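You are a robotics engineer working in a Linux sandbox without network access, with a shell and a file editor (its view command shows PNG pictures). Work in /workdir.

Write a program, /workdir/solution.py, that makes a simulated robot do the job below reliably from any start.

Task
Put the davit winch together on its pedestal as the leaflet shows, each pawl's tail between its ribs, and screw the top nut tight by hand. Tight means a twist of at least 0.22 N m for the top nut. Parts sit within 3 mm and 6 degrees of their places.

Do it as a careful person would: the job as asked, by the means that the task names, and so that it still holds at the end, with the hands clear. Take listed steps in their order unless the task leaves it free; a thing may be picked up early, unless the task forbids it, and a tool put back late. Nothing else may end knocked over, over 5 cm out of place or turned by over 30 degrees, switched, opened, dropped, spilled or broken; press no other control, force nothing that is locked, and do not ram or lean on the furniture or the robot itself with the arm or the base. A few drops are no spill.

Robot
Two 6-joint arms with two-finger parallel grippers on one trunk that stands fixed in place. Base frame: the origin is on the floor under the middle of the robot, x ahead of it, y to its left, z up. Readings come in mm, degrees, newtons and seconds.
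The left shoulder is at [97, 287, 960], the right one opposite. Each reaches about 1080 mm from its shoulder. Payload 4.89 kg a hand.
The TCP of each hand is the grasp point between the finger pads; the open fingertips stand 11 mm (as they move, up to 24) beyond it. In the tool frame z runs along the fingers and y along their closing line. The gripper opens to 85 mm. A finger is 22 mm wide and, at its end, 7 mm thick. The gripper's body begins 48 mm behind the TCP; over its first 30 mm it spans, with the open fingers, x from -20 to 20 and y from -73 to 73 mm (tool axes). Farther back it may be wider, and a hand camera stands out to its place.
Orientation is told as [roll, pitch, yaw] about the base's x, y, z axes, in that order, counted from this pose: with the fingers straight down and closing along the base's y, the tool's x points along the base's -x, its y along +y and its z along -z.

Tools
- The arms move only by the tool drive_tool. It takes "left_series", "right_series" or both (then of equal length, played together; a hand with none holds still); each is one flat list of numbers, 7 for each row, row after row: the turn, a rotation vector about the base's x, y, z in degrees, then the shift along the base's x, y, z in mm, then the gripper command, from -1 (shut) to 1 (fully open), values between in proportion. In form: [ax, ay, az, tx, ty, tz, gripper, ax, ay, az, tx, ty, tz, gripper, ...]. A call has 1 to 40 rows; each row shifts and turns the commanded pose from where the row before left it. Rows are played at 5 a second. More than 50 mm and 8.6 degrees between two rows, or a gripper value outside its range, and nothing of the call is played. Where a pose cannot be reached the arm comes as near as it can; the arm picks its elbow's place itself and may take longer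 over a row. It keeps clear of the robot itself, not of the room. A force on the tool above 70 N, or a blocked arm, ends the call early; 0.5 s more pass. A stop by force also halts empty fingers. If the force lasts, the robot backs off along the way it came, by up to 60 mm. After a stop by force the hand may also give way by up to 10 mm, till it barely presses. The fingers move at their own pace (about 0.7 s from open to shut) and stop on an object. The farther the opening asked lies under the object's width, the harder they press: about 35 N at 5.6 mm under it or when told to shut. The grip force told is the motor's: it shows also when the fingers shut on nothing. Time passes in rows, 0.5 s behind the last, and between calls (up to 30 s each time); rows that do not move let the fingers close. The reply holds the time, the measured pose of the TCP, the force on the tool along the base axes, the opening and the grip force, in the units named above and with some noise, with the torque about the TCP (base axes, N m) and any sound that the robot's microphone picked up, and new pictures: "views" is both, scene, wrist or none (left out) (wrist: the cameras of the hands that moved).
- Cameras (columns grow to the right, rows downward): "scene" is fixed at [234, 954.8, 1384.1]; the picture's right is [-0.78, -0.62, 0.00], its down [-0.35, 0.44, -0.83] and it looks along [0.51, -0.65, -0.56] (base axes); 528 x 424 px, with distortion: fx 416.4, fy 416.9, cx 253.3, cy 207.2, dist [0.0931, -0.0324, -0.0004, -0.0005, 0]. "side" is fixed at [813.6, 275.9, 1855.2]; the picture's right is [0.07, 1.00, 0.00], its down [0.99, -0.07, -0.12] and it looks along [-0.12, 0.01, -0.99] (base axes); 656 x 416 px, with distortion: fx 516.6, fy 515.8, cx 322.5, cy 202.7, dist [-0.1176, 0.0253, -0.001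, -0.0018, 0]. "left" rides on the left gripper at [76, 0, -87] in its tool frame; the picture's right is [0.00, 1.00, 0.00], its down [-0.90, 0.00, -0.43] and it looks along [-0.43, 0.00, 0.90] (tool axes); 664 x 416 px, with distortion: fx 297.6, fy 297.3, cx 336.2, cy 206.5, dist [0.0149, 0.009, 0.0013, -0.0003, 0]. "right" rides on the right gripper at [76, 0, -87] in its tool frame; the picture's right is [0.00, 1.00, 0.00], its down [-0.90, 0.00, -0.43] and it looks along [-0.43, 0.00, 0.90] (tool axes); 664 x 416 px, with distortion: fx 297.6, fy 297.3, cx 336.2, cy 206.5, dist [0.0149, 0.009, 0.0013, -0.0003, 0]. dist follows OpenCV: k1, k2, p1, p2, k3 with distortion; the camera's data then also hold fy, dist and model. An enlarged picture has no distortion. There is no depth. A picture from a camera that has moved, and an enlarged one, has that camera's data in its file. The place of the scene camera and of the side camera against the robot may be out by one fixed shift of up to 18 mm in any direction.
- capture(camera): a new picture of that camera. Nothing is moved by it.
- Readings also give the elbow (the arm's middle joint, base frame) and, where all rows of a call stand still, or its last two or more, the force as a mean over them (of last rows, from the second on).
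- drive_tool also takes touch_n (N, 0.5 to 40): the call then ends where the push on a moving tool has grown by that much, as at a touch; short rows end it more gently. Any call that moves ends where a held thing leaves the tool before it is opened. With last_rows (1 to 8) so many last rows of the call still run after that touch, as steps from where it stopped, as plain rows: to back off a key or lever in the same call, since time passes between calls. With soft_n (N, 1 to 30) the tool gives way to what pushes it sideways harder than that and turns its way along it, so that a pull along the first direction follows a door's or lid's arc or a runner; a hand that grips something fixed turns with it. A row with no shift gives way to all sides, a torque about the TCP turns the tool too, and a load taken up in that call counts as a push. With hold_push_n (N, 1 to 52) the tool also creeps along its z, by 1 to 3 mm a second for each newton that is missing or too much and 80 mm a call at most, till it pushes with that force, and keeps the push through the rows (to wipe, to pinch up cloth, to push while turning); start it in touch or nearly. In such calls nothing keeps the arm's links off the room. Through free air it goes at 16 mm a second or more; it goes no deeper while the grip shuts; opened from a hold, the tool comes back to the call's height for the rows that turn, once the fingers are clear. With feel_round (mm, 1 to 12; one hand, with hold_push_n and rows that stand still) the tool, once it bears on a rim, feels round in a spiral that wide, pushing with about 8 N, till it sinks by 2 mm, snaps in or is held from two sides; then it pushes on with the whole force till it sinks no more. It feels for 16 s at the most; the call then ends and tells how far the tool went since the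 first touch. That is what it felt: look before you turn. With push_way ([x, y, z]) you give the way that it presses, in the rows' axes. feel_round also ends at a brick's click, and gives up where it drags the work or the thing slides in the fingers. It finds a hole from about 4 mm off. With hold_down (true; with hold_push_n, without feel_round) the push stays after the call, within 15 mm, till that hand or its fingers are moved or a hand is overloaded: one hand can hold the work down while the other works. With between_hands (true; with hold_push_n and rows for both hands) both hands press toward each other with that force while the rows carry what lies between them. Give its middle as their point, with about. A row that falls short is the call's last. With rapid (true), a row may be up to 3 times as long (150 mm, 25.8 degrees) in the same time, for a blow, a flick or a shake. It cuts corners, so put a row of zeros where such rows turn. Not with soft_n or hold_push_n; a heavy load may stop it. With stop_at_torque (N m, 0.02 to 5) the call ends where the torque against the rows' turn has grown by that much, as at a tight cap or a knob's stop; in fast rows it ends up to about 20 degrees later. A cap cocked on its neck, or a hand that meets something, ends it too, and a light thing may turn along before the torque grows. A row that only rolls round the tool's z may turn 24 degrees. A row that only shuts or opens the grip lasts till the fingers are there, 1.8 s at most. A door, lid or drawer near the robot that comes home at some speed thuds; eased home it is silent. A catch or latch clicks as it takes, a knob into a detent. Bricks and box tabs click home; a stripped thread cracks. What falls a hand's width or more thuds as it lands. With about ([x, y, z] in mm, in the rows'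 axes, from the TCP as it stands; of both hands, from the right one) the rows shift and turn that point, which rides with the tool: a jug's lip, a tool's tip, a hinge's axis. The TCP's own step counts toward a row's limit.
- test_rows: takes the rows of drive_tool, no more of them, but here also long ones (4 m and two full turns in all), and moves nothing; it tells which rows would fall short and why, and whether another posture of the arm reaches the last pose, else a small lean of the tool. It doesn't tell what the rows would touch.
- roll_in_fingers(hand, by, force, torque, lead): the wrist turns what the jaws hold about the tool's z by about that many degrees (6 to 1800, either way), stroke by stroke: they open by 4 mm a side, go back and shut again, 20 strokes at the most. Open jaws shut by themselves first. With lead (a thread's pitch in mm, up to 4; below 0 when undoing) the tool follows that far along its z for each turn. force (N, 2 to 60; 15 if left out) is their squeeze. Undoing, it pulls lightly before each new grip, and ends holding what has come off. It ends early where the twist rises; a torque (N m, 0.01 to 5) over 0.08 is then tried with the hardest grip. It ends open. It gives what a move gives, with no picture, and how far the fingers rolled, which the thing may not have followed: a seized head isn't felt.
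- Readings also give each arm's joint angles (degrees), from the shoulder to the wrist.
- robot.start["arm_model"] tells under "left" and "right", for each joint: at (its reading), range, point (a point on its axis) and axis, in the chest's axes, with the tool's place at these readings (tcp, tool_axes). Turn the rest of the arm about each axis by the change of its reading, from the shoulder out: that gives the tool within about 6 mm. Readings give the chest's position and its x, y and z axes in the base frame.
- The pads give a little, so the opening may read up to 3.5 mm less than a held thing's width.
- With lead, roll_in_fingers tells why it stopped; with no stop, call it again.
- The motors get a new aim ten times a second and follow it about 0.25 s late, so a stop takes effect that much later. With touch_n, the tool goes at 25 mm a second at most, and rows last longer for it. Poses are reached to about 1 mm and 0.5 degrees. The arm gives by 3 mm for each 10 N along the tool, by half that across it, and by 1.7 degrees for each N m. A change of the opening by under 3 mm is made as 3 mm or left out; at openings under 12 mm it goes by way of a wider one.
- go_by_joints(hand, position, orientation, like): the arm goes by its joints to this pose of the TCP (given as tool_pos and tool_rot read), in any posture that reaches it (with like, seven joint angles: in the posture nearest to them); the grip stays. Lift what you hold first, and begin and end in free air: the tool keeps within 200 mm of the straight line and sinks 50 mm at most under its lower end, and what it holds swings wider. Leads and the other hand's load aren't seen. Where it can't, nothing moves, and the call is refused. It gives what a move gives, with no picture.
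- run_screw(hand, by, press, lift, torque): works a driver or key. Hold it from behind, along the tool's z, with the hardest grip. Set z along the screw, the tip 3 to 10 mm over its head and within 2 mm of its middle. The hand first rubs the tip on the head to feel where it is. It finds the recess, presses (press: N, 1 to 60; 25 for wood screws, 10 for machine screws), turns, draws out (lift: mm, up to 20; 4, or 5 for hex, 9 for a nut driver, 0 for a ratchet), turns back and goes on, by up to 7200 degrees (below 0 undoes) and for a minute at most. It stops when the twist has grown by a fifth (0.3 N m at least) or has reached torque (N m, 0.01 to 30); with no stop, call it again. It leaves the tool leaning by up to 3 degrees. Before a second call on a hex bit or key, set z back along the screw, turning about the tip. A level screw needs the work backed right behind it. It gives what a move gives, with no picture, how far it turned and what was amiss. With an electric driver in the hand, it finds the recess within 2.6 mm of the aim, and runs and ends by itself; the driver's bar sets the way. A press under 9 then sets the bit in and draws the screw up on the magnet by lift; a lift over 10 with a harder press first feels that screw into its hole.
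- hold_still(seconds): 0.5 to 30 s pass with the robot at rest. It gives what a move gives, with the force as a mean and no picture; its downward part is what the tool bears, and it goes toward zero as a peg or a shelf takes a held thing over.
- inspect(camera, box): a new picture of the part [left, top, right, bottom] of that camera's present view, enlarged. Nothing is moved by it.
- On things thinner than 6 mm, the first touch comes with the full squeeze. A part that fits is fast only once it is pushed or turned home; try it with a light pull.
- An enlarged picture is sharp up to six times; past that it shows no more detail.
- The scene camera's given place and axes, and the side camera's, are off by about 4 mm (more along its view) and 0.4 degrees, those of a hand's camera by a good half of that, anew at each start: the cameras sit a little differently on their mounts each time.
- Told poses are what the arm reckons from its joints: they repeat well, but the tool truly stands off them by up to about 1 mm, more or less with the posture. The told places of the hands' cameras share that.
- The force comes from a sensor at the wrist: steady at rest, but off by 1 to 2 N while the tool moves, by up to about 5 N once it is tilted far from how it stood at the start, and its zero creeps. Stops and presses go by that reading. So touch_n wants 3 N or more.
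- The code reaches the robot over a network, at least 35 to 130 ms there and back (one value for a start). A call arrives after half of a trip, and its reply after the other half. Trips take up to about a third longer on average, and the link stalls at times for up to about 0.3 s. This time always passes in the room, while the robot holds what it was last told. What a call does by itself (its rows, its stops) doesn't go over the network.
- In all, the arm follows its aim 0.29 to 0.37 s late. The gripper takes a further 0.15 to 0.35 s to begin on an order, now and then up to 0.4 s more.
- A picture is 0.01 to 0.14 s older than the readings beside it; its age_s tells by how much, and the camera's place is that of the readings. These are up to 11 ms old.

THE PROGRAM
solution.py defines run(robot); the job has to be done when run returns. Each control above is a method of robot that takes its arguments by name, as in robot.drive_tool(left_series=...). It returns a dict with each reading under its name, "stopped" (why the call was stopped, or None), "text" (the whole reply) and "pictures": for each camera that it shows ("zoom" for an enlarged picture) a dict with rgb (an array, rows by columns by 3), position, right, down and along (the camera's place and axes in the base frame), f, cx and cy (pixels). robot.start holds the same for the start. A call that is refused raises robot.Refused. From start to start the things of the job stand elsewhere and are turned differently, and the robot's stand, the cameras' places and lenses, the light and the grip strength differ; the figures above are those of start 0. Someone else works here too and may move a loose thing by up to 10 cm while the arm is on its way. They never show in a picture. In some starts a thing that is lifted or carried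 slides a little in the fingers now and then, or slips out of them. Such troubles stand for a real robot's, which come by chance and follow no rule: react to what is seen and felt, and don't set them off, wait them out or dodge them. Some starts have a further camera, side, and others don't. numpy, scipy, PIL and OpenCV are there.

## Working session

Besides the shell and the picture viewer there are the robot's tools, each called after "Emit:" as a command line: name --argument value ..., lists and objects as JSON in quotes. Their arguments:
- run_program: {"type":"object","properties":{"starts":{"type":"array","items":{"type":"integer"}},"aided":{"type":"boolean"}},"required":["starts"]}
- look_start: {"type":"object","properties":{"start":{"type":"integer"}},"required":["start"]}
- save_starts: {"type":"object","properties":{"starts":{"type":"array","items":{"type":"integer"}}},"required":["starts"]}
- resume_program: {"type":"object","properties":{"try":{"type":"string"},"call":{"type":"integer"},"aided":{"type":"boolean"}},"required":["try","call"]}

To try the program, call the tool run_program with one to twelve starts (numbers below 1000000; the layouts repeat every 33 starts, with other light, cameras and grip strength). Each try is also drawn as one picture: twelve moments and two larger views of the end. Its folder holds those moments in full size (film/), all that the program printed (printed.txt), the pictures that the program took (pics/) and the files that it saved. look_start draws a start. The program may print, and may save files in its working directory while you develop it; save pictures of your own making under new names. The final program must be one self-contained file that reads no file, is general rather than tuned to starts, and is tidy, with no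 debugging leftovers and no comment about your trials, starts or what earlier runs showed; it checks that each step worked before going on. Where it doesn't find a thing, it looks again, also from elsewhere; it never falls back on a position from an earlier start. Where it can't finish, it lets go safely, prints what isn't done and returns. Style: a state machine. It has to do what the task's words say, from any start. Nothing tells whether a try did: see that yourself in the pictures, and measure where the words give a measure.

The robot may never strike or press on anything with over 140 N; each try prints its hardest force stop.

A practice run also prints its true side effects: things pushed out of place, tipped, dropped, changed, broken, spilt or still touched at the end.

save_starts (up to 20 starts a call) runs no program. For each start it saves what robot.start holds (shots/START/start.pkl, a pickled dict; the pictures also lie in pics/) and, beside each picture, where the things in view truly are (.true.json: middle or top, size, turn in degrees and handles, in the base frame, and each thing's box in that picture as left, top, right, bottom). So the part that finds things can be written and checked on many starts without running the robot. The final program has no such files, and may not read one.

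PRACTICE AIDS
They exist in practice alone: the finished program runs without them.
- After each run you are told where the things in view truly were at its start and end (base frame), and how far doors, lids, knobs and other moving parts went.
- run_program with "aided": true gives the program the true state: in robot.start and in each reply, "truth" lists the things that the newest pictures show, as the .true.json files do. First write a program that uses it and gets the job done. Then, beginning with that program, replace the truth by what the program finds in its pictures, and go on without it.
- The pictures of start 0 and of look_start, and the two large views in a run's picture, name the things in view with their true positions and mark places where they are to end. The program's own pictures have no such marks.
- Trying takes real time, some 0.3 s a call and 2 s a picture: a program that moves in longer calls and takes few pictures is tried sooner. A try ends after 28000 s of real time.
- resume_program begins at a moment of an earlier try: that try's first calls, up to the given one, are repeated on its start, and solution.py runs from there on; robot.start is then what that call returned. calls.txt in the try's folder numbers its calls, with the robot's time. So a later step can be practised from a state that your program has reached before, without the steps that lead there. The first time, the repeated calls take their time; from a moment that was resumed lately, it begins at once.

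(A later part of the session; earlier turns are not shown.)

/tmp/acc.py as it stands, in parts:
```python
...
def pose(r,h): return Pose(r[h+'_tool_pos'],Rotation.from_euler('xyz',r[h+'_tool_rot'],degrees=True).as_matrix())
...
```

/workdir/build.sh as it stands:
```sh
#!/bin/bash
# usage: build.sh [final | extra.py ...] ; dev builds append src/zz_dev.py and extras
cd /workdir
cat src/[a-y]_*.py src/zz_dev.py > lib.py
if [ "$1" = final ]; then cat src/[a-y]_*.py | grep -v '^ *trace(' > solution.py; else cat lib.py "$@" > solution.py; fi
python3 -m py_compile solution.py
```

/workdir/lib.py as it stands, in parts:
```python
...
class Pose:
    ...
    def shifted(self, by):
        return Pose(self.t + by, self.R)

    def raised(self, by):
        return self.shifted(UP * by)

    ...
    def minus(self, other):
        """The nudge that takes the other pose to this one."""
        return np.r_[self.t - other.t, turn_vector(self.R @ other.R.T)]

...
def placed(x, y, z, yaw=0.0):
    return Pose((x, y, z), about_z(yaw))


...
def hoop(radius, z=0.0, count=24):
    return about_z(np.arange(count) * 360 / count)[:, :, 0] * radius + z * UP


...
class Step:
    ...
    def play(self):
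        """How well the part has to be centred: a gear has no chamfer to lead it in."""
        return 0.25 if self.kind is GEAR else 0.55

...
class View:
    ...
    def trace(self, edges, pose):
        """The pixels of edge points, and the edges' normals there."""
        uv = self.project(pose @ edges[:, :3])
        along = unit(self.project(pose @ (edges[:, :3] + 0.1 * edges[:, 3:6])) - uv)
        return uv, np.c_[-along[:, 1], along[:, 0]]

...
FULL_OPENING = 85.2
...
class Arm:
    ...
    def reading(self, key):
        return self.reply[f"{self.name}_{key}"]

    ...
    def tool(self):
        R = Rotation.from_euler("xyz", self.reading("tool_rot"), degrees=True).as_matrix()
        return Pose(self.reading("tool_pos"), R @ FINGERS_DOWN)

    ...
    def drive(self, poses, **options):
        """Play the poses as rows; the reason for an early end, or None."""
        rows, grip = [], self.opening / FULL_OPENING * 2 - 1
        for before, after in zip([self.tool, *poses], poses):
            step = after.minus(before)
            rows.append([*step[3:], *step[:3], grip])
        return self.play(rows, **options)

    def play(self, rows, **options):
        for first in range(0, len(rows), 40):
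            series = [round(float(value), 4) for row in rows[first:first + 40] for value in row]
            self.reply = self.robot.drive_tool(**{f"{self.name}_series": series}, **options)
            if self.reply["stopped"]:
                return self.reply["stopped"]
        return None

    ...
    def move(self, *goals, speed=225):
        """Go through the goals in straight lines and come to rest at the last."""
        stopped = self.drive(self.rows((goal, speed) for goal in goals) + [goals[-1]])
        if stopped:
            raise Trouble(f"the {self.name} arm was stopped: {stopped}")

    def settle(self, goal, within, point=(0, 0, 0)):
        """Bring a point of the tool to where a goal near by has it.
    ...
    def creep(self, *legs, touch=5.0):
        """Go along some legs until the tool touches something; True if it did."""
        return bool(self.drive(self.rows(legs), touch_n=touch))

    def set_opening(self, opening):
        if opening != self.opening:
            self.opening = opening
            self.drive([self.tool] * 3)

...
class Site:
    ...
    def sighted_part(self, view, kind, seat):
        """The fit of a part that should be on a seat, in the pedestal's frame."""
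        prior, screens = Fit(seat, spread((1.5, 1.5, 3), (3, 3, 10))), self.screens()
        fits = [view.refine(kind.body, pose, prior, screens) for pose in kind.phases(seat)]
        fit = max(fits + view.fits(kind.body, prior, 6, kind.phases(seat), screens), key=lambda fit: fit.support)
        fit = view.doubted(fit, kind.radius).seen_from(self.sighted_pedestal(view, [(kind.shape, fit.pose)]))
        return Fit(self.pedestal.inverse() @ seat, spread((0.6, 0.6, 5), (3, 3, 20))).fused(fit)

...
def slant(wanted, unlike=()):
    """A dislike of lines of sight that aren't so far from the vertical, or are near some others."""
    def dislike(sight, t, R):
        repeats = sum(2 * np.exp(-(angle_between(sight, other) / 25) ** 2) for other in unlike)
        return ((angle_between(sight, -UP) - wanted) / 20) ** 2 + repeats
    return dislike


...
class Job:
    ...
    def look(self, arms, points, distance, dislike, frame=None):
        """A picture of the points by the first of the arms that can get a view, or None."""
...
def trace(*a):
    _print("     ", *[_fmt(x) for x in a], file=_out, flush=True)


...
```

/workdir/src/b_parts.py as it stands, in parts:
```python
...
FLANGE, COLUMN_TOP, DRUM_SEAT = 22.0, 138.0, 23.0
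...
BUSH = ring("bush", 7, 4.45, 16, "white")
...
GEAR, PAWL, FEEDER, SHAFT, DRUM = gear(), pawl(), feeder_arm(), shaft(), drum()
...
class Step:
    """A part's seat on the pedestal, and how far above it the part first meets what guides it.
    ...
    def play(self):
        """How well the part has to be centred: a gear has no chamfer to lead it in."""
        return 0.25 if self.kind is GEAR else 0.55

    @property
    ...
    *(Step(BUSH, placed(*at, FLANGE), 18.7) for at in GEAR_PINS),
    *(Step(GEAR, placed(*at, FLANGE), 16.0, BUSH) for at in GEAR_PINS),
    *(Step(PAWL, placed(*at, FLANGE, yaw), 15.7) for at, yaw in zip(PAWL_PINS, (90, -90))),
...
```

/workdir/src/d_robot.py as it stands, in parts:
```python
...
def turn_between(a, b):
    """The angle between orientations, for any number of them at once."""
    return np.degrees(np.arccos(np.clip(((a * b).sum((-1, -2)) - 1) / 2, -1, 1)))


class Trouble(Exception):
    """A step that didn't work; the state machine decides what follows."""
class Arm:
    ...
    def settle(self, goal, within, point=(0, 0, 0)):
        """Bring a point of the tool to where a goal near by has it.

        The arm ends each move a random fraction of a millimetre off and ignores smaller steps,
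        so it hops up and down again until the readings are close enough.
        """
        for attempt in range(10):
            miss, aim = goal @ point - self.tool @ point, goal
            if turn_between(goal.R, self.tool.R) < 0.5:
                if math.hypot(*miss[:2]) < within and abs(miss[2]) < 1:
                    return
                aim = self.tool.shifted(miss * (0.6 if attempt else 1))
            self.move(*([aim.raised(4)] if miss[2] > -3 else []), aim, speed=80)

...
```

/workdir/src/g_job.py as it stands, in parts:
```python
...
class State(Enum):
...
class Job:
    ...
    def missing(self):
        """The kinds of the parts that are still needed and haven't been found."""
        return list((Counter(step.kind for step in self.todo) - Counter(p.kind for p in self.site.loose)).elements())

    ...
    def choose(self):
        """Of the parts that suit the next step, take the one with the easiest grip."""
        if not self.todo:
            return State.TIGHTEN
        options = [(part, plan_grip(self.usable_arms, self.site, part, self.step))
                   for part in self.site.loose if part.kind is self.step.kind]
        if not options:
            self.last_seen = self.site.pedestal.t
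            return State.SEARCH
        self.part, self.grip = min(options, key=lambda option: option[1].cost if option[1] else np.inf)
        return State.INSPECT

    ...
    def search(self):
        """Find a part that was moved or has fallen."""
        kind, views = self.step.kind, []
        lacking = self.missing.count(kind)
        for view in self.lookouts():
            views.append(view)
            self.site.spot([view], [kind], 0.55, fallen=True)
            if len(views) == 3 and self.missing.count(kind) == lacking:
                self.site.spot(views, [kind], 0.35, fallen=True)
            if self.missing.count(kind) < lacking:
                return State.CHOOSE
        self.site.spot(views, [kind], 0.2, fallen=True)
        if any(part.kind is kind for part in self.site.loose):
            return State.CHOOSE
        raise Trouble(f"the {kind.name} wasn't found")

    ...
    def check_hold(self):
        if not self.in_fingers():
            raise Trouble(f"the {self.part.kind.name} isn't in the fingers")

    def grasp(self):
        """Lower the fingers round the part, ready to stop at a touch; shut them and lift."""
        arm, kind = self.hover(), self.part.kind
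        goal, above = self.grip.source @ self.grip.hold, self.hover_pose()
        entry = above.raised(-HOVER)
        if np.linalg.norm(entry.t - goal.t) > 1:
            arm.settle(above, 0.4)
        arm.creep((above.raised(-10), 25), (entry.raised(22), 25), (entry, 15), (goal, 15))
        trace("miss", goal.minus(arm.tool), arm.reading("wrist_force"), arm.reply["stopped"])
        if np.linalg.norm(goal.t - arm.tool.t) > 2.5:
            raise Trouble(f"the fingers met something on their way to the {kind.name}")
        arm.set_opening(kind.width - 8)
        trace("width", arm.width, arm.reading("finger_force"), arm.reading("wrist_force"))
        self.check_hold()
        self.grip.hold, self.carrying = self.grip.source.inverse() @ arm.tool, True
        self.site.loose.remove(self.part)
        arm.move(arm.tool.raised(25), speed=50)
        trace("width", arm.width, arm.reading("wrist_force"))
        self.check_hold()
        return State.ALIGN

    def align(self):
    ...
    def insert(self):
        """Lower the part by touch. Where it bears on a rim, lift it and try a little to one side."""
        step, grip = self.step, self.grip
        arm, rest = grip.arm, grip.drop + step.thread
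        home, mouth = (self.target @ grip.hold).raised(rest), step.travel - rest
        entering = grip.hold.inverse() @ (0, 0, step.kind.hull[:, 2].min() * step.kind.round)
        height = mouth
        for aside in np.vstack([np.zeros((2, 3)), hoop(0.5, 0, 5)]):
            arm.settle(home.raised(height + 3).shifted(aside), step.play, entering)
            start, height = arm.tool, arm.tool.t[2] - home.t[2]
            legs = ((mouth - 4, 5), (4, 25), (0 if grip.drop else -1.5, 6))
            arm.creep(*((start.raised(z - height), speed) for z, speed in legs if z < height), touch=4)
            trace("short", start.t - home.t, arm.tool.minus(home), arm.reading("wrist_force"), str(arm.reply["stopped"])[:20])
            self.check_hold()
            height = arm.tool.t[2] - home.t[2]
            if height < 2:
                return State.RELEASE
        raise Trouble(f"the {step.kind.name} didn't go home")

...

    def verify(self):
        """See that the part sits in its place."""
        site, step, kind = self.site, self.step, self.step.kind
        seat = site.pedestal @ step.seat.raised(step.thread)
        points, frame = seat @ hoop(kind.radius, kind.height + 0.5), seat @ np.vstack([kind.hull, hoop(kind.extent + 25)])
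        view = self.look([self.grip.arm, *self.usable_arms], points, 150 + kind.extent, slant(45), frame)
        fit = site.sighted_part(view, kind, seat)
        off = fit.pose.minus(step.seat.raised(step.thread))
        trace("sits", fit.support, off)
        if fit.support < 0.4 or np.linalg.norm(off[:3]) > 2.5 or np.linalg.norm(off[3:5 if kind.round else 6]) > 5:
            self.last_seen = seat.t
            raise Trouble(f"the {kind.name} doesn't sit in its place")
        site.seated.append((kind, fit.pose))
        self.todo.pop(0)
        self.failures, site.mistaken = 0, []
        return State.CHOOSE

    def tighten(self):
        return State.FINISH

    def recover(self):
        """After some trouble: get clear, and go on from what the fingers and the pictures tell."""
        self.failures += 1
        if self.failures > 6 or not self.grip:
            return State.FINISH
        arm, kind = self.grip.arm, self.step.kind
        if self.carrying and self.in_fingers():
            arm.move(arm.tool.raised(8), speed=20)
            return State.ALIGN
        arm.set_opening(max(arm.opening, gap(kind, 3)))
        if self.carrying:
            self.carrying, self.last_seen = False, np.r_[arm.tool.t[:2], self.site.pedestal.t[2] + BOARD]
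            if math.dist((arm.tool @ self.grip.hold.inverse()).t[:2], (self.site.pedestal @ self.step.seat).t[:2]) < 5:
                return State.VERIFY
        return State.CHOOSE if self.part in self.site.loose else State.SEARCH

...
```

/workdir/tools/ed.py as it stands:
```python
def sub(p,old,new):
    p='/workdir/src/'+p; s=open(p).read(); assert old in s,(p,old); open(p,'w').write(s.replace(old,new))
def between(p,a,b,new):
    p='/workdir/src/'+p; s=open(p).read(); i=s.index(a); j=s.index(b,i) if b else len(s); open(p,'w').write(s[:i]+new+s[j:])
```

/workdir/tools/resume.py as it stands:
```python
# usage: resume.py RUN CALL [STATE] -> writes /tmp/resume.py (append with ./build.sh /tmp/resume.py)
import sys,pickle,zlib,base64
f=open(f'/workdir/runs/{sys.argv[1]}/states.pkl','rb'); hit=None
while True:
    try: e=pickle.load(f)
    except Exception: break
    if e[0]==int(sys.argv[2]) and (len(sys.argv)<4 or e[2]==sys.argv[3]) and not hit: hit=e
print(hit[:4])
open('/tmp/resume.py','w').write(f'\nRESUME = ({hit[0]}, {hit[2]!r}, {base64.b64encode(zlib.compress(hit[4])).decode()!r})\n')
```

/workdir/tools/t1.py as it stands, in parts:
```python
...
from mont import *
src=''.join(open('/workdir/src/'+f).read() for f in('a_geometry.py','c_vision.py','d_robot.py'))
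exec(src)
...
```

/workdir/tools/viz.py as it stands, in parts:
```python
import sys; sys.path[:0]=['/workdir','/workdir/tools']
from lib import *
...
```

```bash
cd /workdir; cat runs/020_start5/trace.txt
```

```text
      offset (-0.70 -0.70)
      (0 0 -4) [-0.52 -0.99 16.1  -0.38  0.2  -0.04] (0.10 0.30 -0.80) (-0.05 -0.03 0.00) None
      (0 0 -2) [-0.62 -0.69 13.9  -0.38  0.2  -0.04] (-0.30 0.10 -0.90) (-0.02 -0.08 0.02) None
      (0 0 -2) [-0.52 -0.79 11.7  -0.38  0.2  -0.04] (-0.40 0.30 -0.50) (-0.02 -0.08 0.02) None
      (0 0 8) [-0.52 -0.89 19.2  -0.38  0.2  -0.04] (-0.20 0.00 -1.30) (-0.02 -0.04 0.00) None
      offset (-1.10 -1.00)
      (0 0 -4) [-1.22 -1.09 16.   -0.38  0.2  -0.04] (-0.30 0.10 -0.10) (0.02 -0.07 0.02) None
      (0 0 -2) [-1.22 -1.09 13.6  -0.38  0.2  -0.04] (0.10 -0.10 -0.30) (0.04 -0.01 -0.01) None
      (0 0 -2) [-1.22 -1.29 11.9  -0.38  0.2  -0.04] (-0.20 -0.10 -0.10) (-0.04 -0.05 0.01) None
      (0 0 8) [-1.42 -1.29 20.   -0.38  0.2  -0.04] (-0.40 0.70 -1.10) (-0.11 -0.10 0.00) None
      offset (0.30 -1.10)
      (0 0 -4) [ 0.38 -1.29 14.6   0.12  0.13 -0.  ] (-4.20 -0.60 -0.30) (-0.05 -0.01 0.02) None
      (0 0 -2) [ 0.48 -1.09 12.6   0.12  0.13 -0.  ] (-3.70 -0.80 0.00) (0.01 0.03 0.01) None
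      (0 0 -2) [ 0.38 -1.09 11.9   0.02  0.12 -0.  ] (-4.30 -1.30 1.60) (0.01 0.01 0.02) None
      (0 0 8) [ 0.28 -1.19 18.5   0.12  0.13 -0.  ] (-3.50 -0.70 -1.80) (-0.05 0.03 0.00) None
      offset (-1.10 0.30)
      (0 0 -4) [-0.62  0.71 15.2  -0.17 -0.26  0.04] (1.10 -5.10 1.40) (-0.11 -0.12 0.03) None
      (0 0 -2) [-0.42  0.41 13.9  -0.17 -0.26  0.04] (1.10 -4.70 0.90) (-0.11 -0.05 0.00) None
      (0 0 -2) [-0.72  0.41 12.1  -0.07 -0.26  0.03] (0.90 -4.80 2.40) (-0.10 0.00 -0.01) None
      (0 0 8) [-0.92  0.41 18.1  -0.07 -0.16  0.  ] (0.90 -3.80 -2.40) (-0.19 -0.07 -0.01) None
      offset (0.40 0.50)
      (0 0 -4) [ 0.48  0.61 15.5   0.02  0.12 -0.  ] (-3.50 -0.90 0.10) (-0.13 0.02 0.02) None
      (0 0 -2) [ 0.18  0.51 13.5   0.02  0.03  0.03] (-3.00 -2.40 0.80) (-0.08 0.08 -0.01) None
      (0 0 -2) [ 0.38  0.11 12.3   0.02  0.03  0.03] (-3.80 -2.10 2.00) (0.07 0.06 0.02) None
      (0 0 8) [ 0.38  0.61 18.7   0.02  0.03  0.03] (-3.00 -2.20 -1.10) (-0.08 0.04 0.00) None
      (-0.72 -0.83 0) [ 0.18  0.41 19.1   0.13 -0.06 -0.03] (-0.20 -0.10 -0.80) (-0.04 0.02 -0.03) None
      (0 0 -2) [ 0.18  0.11 16.8   0.13 -0.06 -0.03] (-0.40 -0.50 -0.60) (0.04 -0.02 -0.01) None
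      (-0.72 -0.83 0) [-1.02 -0.19 17.1   0.23 -0.15  0.  ] (0.10 0.00 -0.90) (0.01 -0.03 0.00) None
      (0.72 0.83 0) [ 0.08  0.11 17.9   0.13 -0.06 -0.03] (0.20 -0.50 -0.60) (0.06 0.05 -0.01) None
      (0 0 -2) [-0.02  0.11 15.5   0.13 -0.06 -0.03] (-0.20 -0.50 -0.80) (0.04 -0.01 0.00) None
      (0 0 0) [-0.12  0.21 15.6   0.23 -0.05  4.27] (-0.20 -0.20 -1.40) (-0.03 -0.03 -0.01) None
      (0 0 0) [-0.02  0.11 15.3   0.13 -0.06  0.27] (-0.80 0.20 -1.20) (-0.08 -0.10 0.03) None
      (0 0 -2) [-0.12  0.01 13.3   0.23 -0.06  0.27] (-0.60 0.40 -1.00) (-0.08 -0.10 0.02) None
      (0 0 4) [-0.32  0.11 17.    0.23 -0.06  0.27] (0.20 0.40 -1.30) (-0.09 0.00 -0.02) None
      (0 0 4) [ 0.08  0.01 21.6   0.23 -0.06  0.27] (-0.10 0.00 -1.20) (-0.03 -0.03 -0.01) None
      (0 0 4) [-0.12  0.11 25.3   0.23 -0.06  0.27] (0.20 0.60 -1.70) (-0.12 0.00 -0.03) None
      (0 0 4) [ 0.08  0.11 29.1   0.23 -0.06  0.27] (0.00 0.90 -1.50) (-0.16 -0.04 -0.01) None
!! real time 202 cpu 1
```

```bash
cd /workdir; python3 tools/resume.py 017_start5 89; cat >> /tmp/resume.py <<'EOF'
def EXPERIMENT(job, robot):
    step, grip = job.step, job.grip
    arm = grip.arm
    home = job.target @ grip.hold
    g = arm.opening / FULL_OPENING * 2 - 1
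    def show(w): trace(w, arm.tool.minus(home), arm.reading("wrist_force"), arm.reading("moment"), str(arm.reply["stopped"])[:20])
    arm.settle(home.raised(19.5).shifted((0.5, 0.5, 0)), 0.25)
    arm.creep((arm.tool.raised(-9), 5), touch=4); show("tap")
    for radius in (1.5, 2.2, 3.0):
        h = arm.tool.t[2] - home.t[2]
        if h < 5: break
        centre = home.raised(h).shifted((-0.28, -0.26, 0))
        arm.drive([centre.shifted(p) for p in hoop(radius, 0, 8) for _ in range(2)] + [centre] * 3); show("stirred")
        arm.creep((arm.tool.raised(-h - 1), 5), touch=4); show("tap")
EOF
./build.sh /tmp/resume.py
```

```text
(89, 89, 'INSERT', 2)
```

Emit:
resume_program --try "017_start5" --call 89

```text
start 5: the program ran to its end; ended at 252 s after 8 calls; force stops 0; side effects: winch gear1 is still touched; picture: runs/021_start5/film.png
truly, at the start (base frame, mm): winch pedestal middle [778.0, -143.0, 794.0], turned -87.0 degrees; gear bush middle [659.0, -267.0, 742.0], turned 81.0 degrees; winch gear middle [720.0, -295.0, 740.0], turned -90.0 degrees; winch pawl middle [660.0, -407.0, 740.0], turned -90.0 degrees; roller bearing middle [795.0, -300.0, 744.0], turned -90.0 degrees; thrust washer middle [873.0, -300.0, 743.0], turned -90.0 degrees; gear bush middle [660.0, -345.0, 742.0], turned -90.0 degrees; winch gear middle [720.0, -360.0, 740.0], turned -90.0 degrees; winch pawl middle [660.0, -477.0, 740.0], turned -90.0 degrees; roller bearing middle [795.0, -375.0, 744.0], turned -90.0 degrees; thrust washer middle [873.0, -380.0, 743.0], turned -90.0 degrees; bearing spacer middle [725.0, -427.0, 742.0], turned -90.0 degrees; winch drum middle [859.0, 213.0, 780.0], turned 38.0 degrees; lower jaw middle [851.0, 62.0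, 745.0], turned -164.0 degrees; stripper ring middle [622.0, -18.0, 733.0], turned 29.0 degrees; upper jaw middle [700.0, 132.0, 744.0], turned -130.0 degrees
truly, at the end (base frame, mm): winch pedestal middle [778.0, -143.0, 794.0], turned -87.0 degrees; gear bush middle [777.0, -109.0, 755.0], turned 80.0 degrees; winch gear middle [720.0, -295.0, 740.0], turned -90.0 degrees; winch pawl middle [660.0, -407.0, 740.0], turned -90.0 degrees; roller bearing middle [795.0, -300.0, 744.0], turned -90.0 degrees; thrust washer middle [873.0, -300.0, 743.0], turned -90.0 degrees; gear bush middle [780.0, -177.0, 755.0], turned 81.0 degrees; winch gear middle [777.0, -109.0, 768.0], turned 117.0 degrees; winch pawl middle [660.0, -477.0, 740.0], turned -90.0 degrees; roller bearing middle [795.0, -375.0, 744.0], turned -90.0 degrees; thrust washer middle [873.0, -380.0, 743.0], turned -90.0 degrees; bearing spacer middle [725.0, -427.0, 742.0], turned -90.0 degrees; winch drum middle [859.0, 213.0, 780.0], turned 38.0 degrees; lower jaw middle [851.0, 62.0, 745.0], turned -164.0 degrees; stripper ring middle [622.0, -18.0, 733.0], turned 29.0 degrees; upper jaw middle [700.0, 132.0, 744.0], turned -130.0 degrees
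real time 47 cpu 1
```

```bash
cd /workdir; cat runs/$(ls runs | tail -1)/trace.txt
```

```text
      tap [ 0.48  0.41 14.6  -0.38  0.11 -0.  ] (0.10 0.60 0.30) (-0.09 -0.03 0.00) stopped in row 9 (ri
      stirred [-0.32  0.01 14.6   0.23 -0.15  0.  ] (-0.50 0.20 -0.70) (-0.08 -0.11 0.03) None
      tap [-0.22  0.11 14.6   0.23 -0.15  0.  ] (-0.10 0.30 -0.50) (-0.11 -0.06 0.01) stopped in row 3 (ri
      stirred [-0.42 -0.29 14.6   0.11  0.31  0.03] (0.40 0.00 -0.70) (-0.05 0.01 -0.01) None
      tap [-0.22 -0.09 14.5   0.11  0.31  0.03] (0.30 0.40 -0.10) (-0.07 0.00 -0.01) stopped in row 4 (ri
      stirred [-0.42 -1.09 14.4  -0.16 -0.35 -0.03] (-0.40 0.00 -0.50) (-0.07 -0.11 0.02) None
      tap [-0.32 -0.99 14.3  -0.16 -0.35 -0.03] (-0.30 0.20 0.20) (-0.04 -0.11 0.00) stopped in row 4 (ri
!! real time 47 cpu 1
```

```bash
cd /workdir; python3 tools/resume.py 017_start5 89; cat >> /tmp/resume.py <<'EOF'
def EXPERIMENT(job, robot):
    step, grip = job.step, job.grip
    arm = grip.arm
    home = job.target @ grip.hold
    g = arm.opening / FULL_OPENING * 2 - 1
    def show(w): trace(w, arm.tool.minus(home), arm.reading("wrist_force"), arm.reading("moment"), arm.width, str(arm.reply["stopped"])[:20])
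    arm.settle(home.raised(19.5).shifted((0.5, 0.5, 0)), 0.25)
    arm.creep((arm.tool.raised(-9), 5), touch=4); show("tap")
    arm.play([[0, 0, 0, -0.7, -0.7, -3, g]] + [[0] * 6 + [g]] * 2); show("push")
    for k in range(12):
        arm.play([[0, 0, 0, 0, 0, -1.5, g]] * 2 + [[0] * 6 + [g]] * 2); show("push")
        if arm.reading("wrist_force")[2] > 50 or arm.tool.t[2] - home.t[2] < 0.8: break
    arm.play([[0, 0, 0, 0, 0, arm.reading("wrist_force")[2] / 2.5, g]] + [[0] * 6 + [g]] * 2); show("ease")
    arm.set_opening(37)
    arm.move(arm.tool.raised(30), speed=50)
    view = job.look([arm], job.target @ hoop(16, 14), 150, slant(55), job.target @ hoop(30, 8))
EOF
./build.sh /tmp/resume.py
```

```text
(89, 89, 'INSERT', 2)
```

Emit:
resume_program --try "017_start5" --call 89

```text
start 5: the program ran to its end; ended at 255 s after 15 calls; force stops 0; side effects: none; picture: runs/022_start5/film.png
truly, at the start (base frame, mm): winch pedestal middle [778.0, -143.0, 794.0], turned -87.0 degrees; gear bush middle [659.0, -267.0, 742.0], turned 81.0 degrees; winch gear middle [720.0, -295.0, 740.0], turned -90.0 degrees; winch pawl middle [660.0, -407.0, 740.0], turned -90.0 degrees; roller bearing middle [795.0, -300.0, 744.0], turned -90.0 degrees; thrust washer middle [873.0, -300.0, 743.0], turned -90.0 degrees; gear bush middle [660.0, -345.0, 742.0], turned -90.0 degrees; winch gear middle [720.0, -360.0, 740.0], turned -90.0 degrees; winch pawl middle [660.0, -477.0, 740.0], turned -90.0 degrees; roller bearing middle [795.0, -375.0, 744.0], turned -90.0 degrees; thrust washer middle [873.0, -380.0, 743.0], turned -90.0 degrees; bearing spacer middle [725.0, -427.0, 742.0], turned -90.0 degrees; winch drum middle [859.0, 213.0, 780.0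], turned 38.0 degrees; lower jaw middle [851.0, 62.0, 745.0], turned -164.0 degrees; stripper ring middle [622.0, -18.0, 733.0], turned 29.0 degrees; upper jaw middle [700.0, 132.0, 744.0], turned -130.0 degrees
truly, at the end (base frame, mm): winch pedestal middle [778.0, -143.0, 794.0], turned -87.0 degrees; gear bush middle [777.0, -108.0, 755.0], turned 81.0 degrees; winch gear middle [720.0, -295.0, 740.0], turned -90.0 degrees; winch pawl middle [660.0, -407.0, 740.0], turned -90.0 degrees; roller bearing middle [795.0, -300.0, 744.0], turned -90.0 degrees; thrust washer middle [873.0, -300.0, 743.0], turned -90.0 degrees; gear bush middle [780.0, -177.0, 755.0], turned 81.0 degrees; winch gear middle [777.0, -108.0, 754.0], turned 117.0 degrees; winch pawl middle [660.0, -477.0, 740.0], turned -90.0 degrees; roller bearing middle [795.0, -375.0, 744.0], turned -90.0 degrees; thrust washer middle [873.0, -380.0, 743.0], turned -90.0 degrees; bearing spacer middle [725.0, -427.0, 742.0], turned -90.0 degrees; winch drum middle [859.0, 213.0, 780.0], turned 38.0 degrees; lower jaw middle [851.0, 62.0, 745.0], turned -164.0 degrees; stripper ring middle [622.0, -18.0, 733.0], turned 29.0 degrees; upper jaw middle [700.0, 132.0, 744.0], turned -130.0 degrees
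real time 47 cpu 1
```

```bash
cd /workdir; cat runs/$(ls runs | tail -1)/trace.txt
```

```text
      tap [ 0.48  0.41 14.6  -0.38  0.11 -0.  ] (0.10 0.60 0.30) (-0.09 -0.03 0.00) 30.80 stopped in row 9 (ri
      push [ 0.08  0.31 14.5  -0.38  0.01  0.03] (0.60 0.10 5.00) (-0.03 -0.04 0.00) 30.80 None
      push [ 0.18  0.61 12.5  -0.48  0.1  -0.  ] (-1.20 -0.90 7.00) (-0.02 0.00 0.00) 30.80 None
      push [ 0.08  0.61 12.3  -0.47 -0.09 -0.03] (-0.10 -0.90 12.70) (-0.06 0.03 -0.02) 30.80 None
      push [ 0.08  0.71 10.4  -0.47 -0.09 -0.03] (-1.00 -1.30 14.10) (-0.11 0.02 -0.01) 30.80 None
      push [ 0.18  0.41  9.5  -0.57 -0.18  0.  ] (-2.40 -2.50 18.60) (-0.09 0.01 0.00) 30.80 None
      push [ 0.28  0.31  6.9  -0.57 -0.18  0.  ] (-2.70 -2.30 19.20) (-0.13 0.07 -0.02) 30.80 None
      push [ 0.18  0.31  4.   -0.47 -0.18  0.  ] (-3.40 -2.20 19.80) (-0.12 0.02 0.00) 30.80 None
      push [ 0.38  0.21  0.7  -0.47 -0.18  0.  ] (-3.60 -2.50 19.50) (-0.07 -0.01 0.02) 30.80 None
      ease [ 0.18  0.11  0.9  -0.38  0.01  0.03] (0.20 0.50 3.90) (-0.04 -0.15 0.03) 30.80 None
!! real time 47 cpu 1
```

```bash
cd /workdir
cat > /tmp/e.py <<'EOF'
import sys; sys.path.insert(0,'/workdir/tools')
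from ed import *
sub('b_parts.py','Step(GEAR, placed(*at, FLANGE), 16.0, BUSH)','Step(GEAR, placed(*at, FLANGE), 16.0)')
sub('b_parts.py','''        return 0.25 if self.kind is GEAR else 0.55
''','''        return 0.3 if self.kind is GEAR else 0.5
''')
sub('d_robot.py','''        for attempt in range(10):
            miss, aim = goal @ point - self.tool @ point, goal
            if turn_between(goal.R, self.tool.R) < 0.5:
                if math.hypot(*miss[:2]) < within and abs(miss[2]) < 1:''','''        for attempt in range(16):
            miss, aim = goal @ point - self.tool @ point, goal
            if turn_between(goal.R, self.tool.R) < 0.5:
                if math.hypot(*miss[:2]) < within + 0.015 * attempt and abs(miss[2]) < 1:''')
between('g_job.py','            self.check_hold()\n            height = arm','        raise Trouble(f"the {step.kind.name} didn\'t go home")','''            self.check_hold()
            if step.kind is GEAR and 2 < arm.tool.t[2] - home.t[2] < mouth - 0.7:
                arm.creep((arm.tool.raised(home.t[2] - arm.tool.t[2] - 14), 10), touch=30)
                trace("pressed", arm.tool.minus(home), arm.reading("wrist_force"), str(arm.reply["stopped"])[:20])
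            height = arm.tool.t[2] - home.t[2]
            if height < 2:
                return State.RELEASE
''')
between('g_job.py','    def verify(self):','    def tighten(self):','''    def seen_seated(self, seat):
        """The fit of the step's part on a seat, as one of three pictures shows it, or None."""
        site, kind, sights = self.site, self.step.kind, []
        where = site.pedestal @ seat
        points, frame = where @ hoop(kind.radius, kind.height + 0.5), where @ np.vstack([kind.hull, hoop(kind.extent + 25)])
        for angle in (45, 30, 55):
            view = self.look([self.grip.arm, *self.usable_arms], points, 150 + kind.extent, slant(angle, sights), frame)
            if view:
                sights.append(view.pose.R[:, 2])
                fit = site.sighted_part(view, kind, where)
                off = fit.pose.minus(seat)
                trace("sits", fit.support, off)
                if fit.support > 0.4 and np.linalg.norm(off[:3]) < 2.5 and np.linalg.norm(off[3:5 if kind.round else 6]) < 5:
                    return fit
        return None

    def verify(self):
        """See that the part sits in its place."""
        site, step = self.site, self.step
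        fit = self.seen_seated(step.seat.raised(step.thread))
        if not fit:
            self.last_seen = (site.pedestal @ step.seat).t
            raise Trouble(f"the {step.kind.name} doesn't sit in its place")
        site.seated.append((step.kind, fit.pose))
        self.todo.pop(0)
        self.failures, site.mistaken = 0, []
        return State.CHOOSE

''')
sub('g_job.py','''        if any(part.kind is kind for part in self.site.loose):
            return State.CHOOSE
        raise''','''        if self.missing.count(kind) < lacking:
            return State.CHOOSE
        raise''')
sub('g_job.py','''key=lambda option: option[1].cost if option[1] else np.inf)''','''key=lambda option: (not option[0].fallen, option[1].cost if option[1] else np.inf))''')
sub('g_job.py','if self.failures > 6 or not self.grip','if self.failures > 2 or not self.grip')
EOF
python3 /tmp/e.py; ./build.sh; cd tools; for s in 0 1 3 4; do c=$(grep -m1 "VERIFY gear" ../runs/017_start$s/trace.txt | sed 's/\[\([0-9]*\)\].*/\1/'); python3 rp.py 017_start$s $c 1 2 | grep sits; done; python3 rp.py 017_start2 76 2 2 plain
```

```text
      sits 0.93 [ -0.54   0.62   1.08   0.04  -0.09 -14.25]
      sits 0.94 [  0.06   1.04   0.5   -0.3    0.11 -18.87]
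      sits 0.93 [ 0.13  0.8   0.74 -0.73 -0.   14.19]
      sits 0.91 [-0.1   0.61  0.64 -0.15 -0.03 14.08]
76 CHOOSE
76 INSPECT
      ()
INSPECT: the gear isn't where it was
```

Emit:
run_program --starts '[0,1,3,5]'

```text
start 0: the program ran to its end; ended at 202 s after 79 calls; force stops 0; side effects: winch bush0 on the floor; picture: runs/023_start0/film.png
truly, at the start (base frame, mm): winch pedestal middle [761.0, 248.0, 794.0], turned -90.0 degrees; gear bush middle [660.0, 105.0, 742.0], turned -90.0 degrees; winch gear middle [720.0, 105.0, 740.0], turned -90.0 degrees; winch pawl middle [660.0, -7.0, 740.0], turned -90.0 degrees; roller bearing middle [795.0, 100.0, 744.0], turned -90.0 degrees; thrust washer middle [873.0, 100.0, 743.0], turned -90.0 degrees; gear bush middle [660.0, 55.0, 742.0], turned -90.0 degrees; winch gear middle [720.0, 40.0, 740.0], turned -90.0 degrees; winch pawl middle [660.0, -77.0, 740.0], turned -90.0 degrees; roller bearing middle [795.0, 25.0, 744.0], turned -90.0 degrees; thrust washer middle [873.0, 20.0, 743.0], turned -90.0 degrees; bearing spacer middle [725.0, -27.0, 742.0], turned -90.0 degrees; winch drum middle [926.0, 610.0, 777.0], turned 120.0 degrees; lower jaw middle [855.0, 430.0, 745.0], turned -90.0 degrees; stripper ring middle [662.0, 450.0, 740.0], turned -163.0 degrees; upper jaw middle [735.0, 578.0, 744.0], turned -118.0 degrees
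truly, at the end (base frame, mm): winch pedestal middle [761.0, 248.0, 794.0], turned -90.0 degrees; gear bush middle [536.0, 259.0, 6.0], turned -37.0 degrees; winch gear middle [720.0, 105.0, 740.0], turned -90.0 degrees; winch pawl middle [660.0, -7.0, 740.0], turned -90.0 degrees; roller bearing middle [795.0, 100.0, 744.0], turned -90.0 degrees; thrust washer middle [873.0, 100.0, 743.0], turned -90.0 degrees; gear bush middle [762.0, 282.0, 755.0], turned 81.0 degrees; winch gear middle [720.0, 40.0, 740.0], turned -90.0 degrees; winch pawl middle [660.0, -77.0, 740.0], turned -90.0 degrees; roller bearing middle [795.0, 25.0, 744.0], turned -90.0 degrees; thrust washer middle [873.0, 20.0, 743.0], turned -90.0 degrees; bearing spacer middle [725.0, -27.0, 742.0], turned -90.0 degrees; winch drum middle [926.0, 610.0, 777.0], turned 120.0 degrees; lower jaw middle [855.0, 430.0, 745.0], turned -90.0 degrees; stripper ring middle [662.0, 450.0, 740.0], turned -163.0 degrees; upper jaw middle [735.0, 578.0, 744.0], turned -118.0 degrees
ALIGN: the left arm was stopped: stopped in row 30 (left hand): the held thing left the tool; the commanded pose is now the measured one
INSPECT: the bush isn't where it was
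INSPECT: the bush isn't where it was
real time 258 cpu 25

start 1: the program ran to its end; ended at 651 s after 299 calls; force stops 0; side effects: winch drum is still touched; picture: runs/023_start1/film.png
truly, at the start (base frame, mm): winch pedestal middle [748.0, 137.0, 794.0], turned -92.0 degrees; gear bush middle [660.0, 5.0, 742.0], turned -90.0 degrees; winch gear middle [720.0, 5.0, 740.0], turned -90.0 degrees; winch pawl middle [660.0, -107.0, 740.0], turned -90.0 degrees; roller bearing middle [795.0, 0.0, 744.0], turned -90.0 degrees; thrust washer middle [873.0, 0.0, 743.0], turned -90.0 degrees; gear bush middle [660.0, -45.0, 742.0], turned -90.0 degrees; winch gear middle [720.0, -60.0, 740.0], turned -90.0 degrees; winch pawl middle [660.0, -177.0, 740.0], turned -90.0 degrees; roller bearing middle [795.0, -75.0, 744.0], turned -90.0 degrees; thrust washer middle [873.0, -80.0, 743.0], turned -90.0 degrees; bearing spacer middle [725.0, -127.0, 742.0], turned -90.0 degrees; winch drum middle [910.0, 489.0, 779.0], turned -14.0 degrees; lower jaw middle [855.0, 330.0, 745.0], turned -90.0 degrees; stripper ring middle [639.0, 352.0, 739.0], turned -66.0 degrees; upper jaw middle [674.0, 473.0, 743.0], turned -121.0 degrees
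truly, at the end (base frame, mm): winch pedestal middle [748.0, 137.0, 794.0], turned -92.0 degrees; gear bush middle [747.0, 103.0, 755.0], turned -80.0 degrees; winch gear middle [749.0, 171.0, 753.0], turned -53.0 degrees; winch pawl middle [787.0, 137.0, 753.0], turned -92.0 degrees; roller bearing middle [749.0, 137.0, 817.0], turned -85.0 degrees; thrust washer middle [749.0, 137.0, 769.0], turned -111.0 degrees; gear bush middle [749.0, 171.0, 755.0], turned 75.0 degrees; winch gear middle [747.0, 103.0, 754.0], turned -85.0 degrees; winch pawl middle [710.0, 138.0, 753.0], turned 89.0 degrees; roller bearing middle [749.0, 137.0, 781.0], turned -81.0 degrees; thrust washer middle [873.0, -80.0, 743.0], turned -90.0 degrees; bearing spacer middle [749.0, 137.0, 799.0], turned -78.0 degrees; winch drum middle [749.0, 137.0, 807.0], turned -43.0 degrees; lower jaw middle [855.0, 330.0, 745.0], turned -90.0 degrees; stripper ring middle [639.0, 352.0, 739.0], turned -66.0 degrees; upper jaw middle [674.0, 473.0, 743.0], turned -121.0 degrees
INSERT: the drum didn't go home
INSERT: the drum didn't go home
INSERT: the drum didn't go home
real time 1186 cpu 42

start 3: the program ran to its end; ended at 564 s after 240 calls; force stops 0; side effects: none; picture: runs/023_start3/film.png
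truly, at the start (base frame, mm): winch pedestal middle [800.0, 51.0, 794.0], turned -95.0 degrees; gear bush middle [660.0, -95.0, 742.0], turned -90.0 degrees; winch gear middle [720.0, -95.0, 740.0], turned -90.0 degrees; winch pawl middle [644.0, -190.0, 740.0], turned 82.0 degrees; roller bearing middle [795.0, -100.0, 744.0], turned -90.0 degrees; thrust washer middle [873.0, -100.0, 743.0], turned -90.0 degrees; gear bush middle [644.0, -125.0, 742.0], turned -35.0 degrees; winch gear middle [720.0, -160.0, 740.0], turned -90.0 degrees; winch pawl middle [660.0, -277.0, 740.0], turned -90.0 degrees; roller bearing middle [678.0, -376.0, 735.0], turned 24.0 degrees; thrust washer middle [873.0, -180.0, 743.0], turned -90.0 degrees; bearing spacer middle [725.0, -227.0, 742.0], turned -90.0 degrees; winch drum middle [842.0, 367.0, 780.0], turned -90.0 degrees; lower jaw middle [855.0, 230.0, 745.0], turned -90.0 degrees; stripper ring middle [670.0, 248.0, 740.0], turned 1.0 degrees; upper jaw middle [695.0, 383.0, 744.0], turned -90.0 degrees
truly, at the end (base frame, mm): winch pedestal middle [800.0, 51.0, 794.0], turned -95.0 degrees; gear bush middle [803.0, 85.0, 755.0], turned 130.0 degrees; winch gear middle [803.0, 85.0, 754.0], turned 134.0 degrees; winch pawl middle [838.0, 48.0, 753.0], turned -95.0 degrees; roller bearing middle [800.0, 51.0, 781.0], turned -81.0 degrees; thrust washer middle [873.0, -100.0, 743.0], turned -90.0 degrees; gear bush middle [797.0, 17.0, 755.0], turned 166.0 degrees; winch gear middle [796.0, 18.0, 754.0], turned 107.0 degrees; winch pawl middle [762.0, 54.0, 753.0], turned 86.0 degrees; roller bearing middle [799.0, 52.0, 817.0], turned 41.0 degrees; thrust washer middle [800.0, 52.0, 769.0], turned -108.0 degrees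; bearing spacer middle [799.0, 52.0, 799.0], turned -75.0 degrees; winch drum middle [842.0, 367.0, 780.0], turned -90.0 degrees; lower jaw middle [855.0, 230.0, 745.0], turned -90.0 degrees; stripper ring middle [670.0, 248.0, 740.0], turned 1.0 degrees; upper jaw middle [695.0, 383.0, 744.0], turned -90.0 degrees
INSPECT: the drum isn't where it was
INSPECT: the drum isn't where it was
INSPECT: the drum isn't where it was
real time 774 cpu 45

start 5: the program ran to its end; ended at 648 s after 304 calls; force stops 0; side effects: none; picture: runs/023_start5/film.png
truly, at the start (base frame, mm): winch pedestal middle [778.0, -143.0, 794.0], turned -87.0 degrees; gear bush middle [659.0, -267.0, 742.0], turned 81.0 degrees; winch gear middle [720.0, -295.0, 740.0], turned -90.0 degrees; winch pawl middle [660.0, -407.0, 740.0], turned -90.0 degrees; roller bearing middle [795.0, -300.0, 744.0], turned -90.0 degrees; thrust washer middle [873.0, -300.0, 743.0], turned -90.0 degrees; gear bush middle [660.0, -345.0, 742.0], turned -90.0 degrees; winch gear middle [720.0, -360.0, 740.0], turned -90.0 degrees; winch pawl middle [660.0, -477.0, 740.0], turned -90.0 degrees; roller bearing middle [795.0, -375.0, 744.0], turned -90.0 degrees; thrust washer middle [873.0, -380.0, 743.0], turned -90.0 degrees; bearing spacer middle [725.0, -427.0, 742.0], turned -90.0 degrees; winch drum middle [859.0, 213.0, 780.0], turned 38.0 degrees; lower jaw middle [851.0, 62.0, 745.0], turned -164.0 degrees; stripper ring middle [622.0, -18.0, 733.0], turned 29.0 degrees; upper jaw middle [700.0, 132.0, 744.0], turned -130.0 degrees
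truly, at the end (base frame, mm): winch pedestal middle [778.0, -143.0, 794.0], turned -87.0 degrees; gear bush middle [777.0, -109.0, 755.0], turned 84.0 degrees; winch gear middle [780.0, -177.0, 754.0], turned 85.0 degrees; winch pawl middle [816.0, -140.0, 753.0], turned -88.0 degrees; roller bearing middle [778.0, -143.0, 781.0], turned -67.0 degrees; thrust washer middle [873.0, -300.0, 743.0], turned -90.0 degrees; gear bush middle [780.0, -177.0, 755.0], turned 96.0 degrees; winch gear middle [777.0, -109.0, 754.0], turned 115.0 degrees; winch pawl middle [740.0, -145.0, 753.0], turned 92.0 degrees; roller bearing middle [778.0, -143.0, 817.0], turned -70.0 degrees; thrust washer middle [778.0, -143.0, 769.0], turned -78.0 degrees; bearing spacer middle [778.0, -143.0, 799.0], turned -12.0 degrees; winch drum middle [859.0, 213.0, 780.0], turned 38.0 degrees; lower jaw middle [851.0, 62.0, 745.0], turned -164.0 degrees; stripper ring middle [622.0, -18.0, 733.0], turned 29.0 degrees; upper jaw middle [700.0, 132.0, 744.0], turned -130.0 degrees
INSERT: the pawl didn't go home
INSERT: the pawl didn't go home
INSPECT: the drum isn't where it was
INSPECT: the drum isn't where it was
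INSPECT: the drum isn't where it was
real time 910 cpu 46
```

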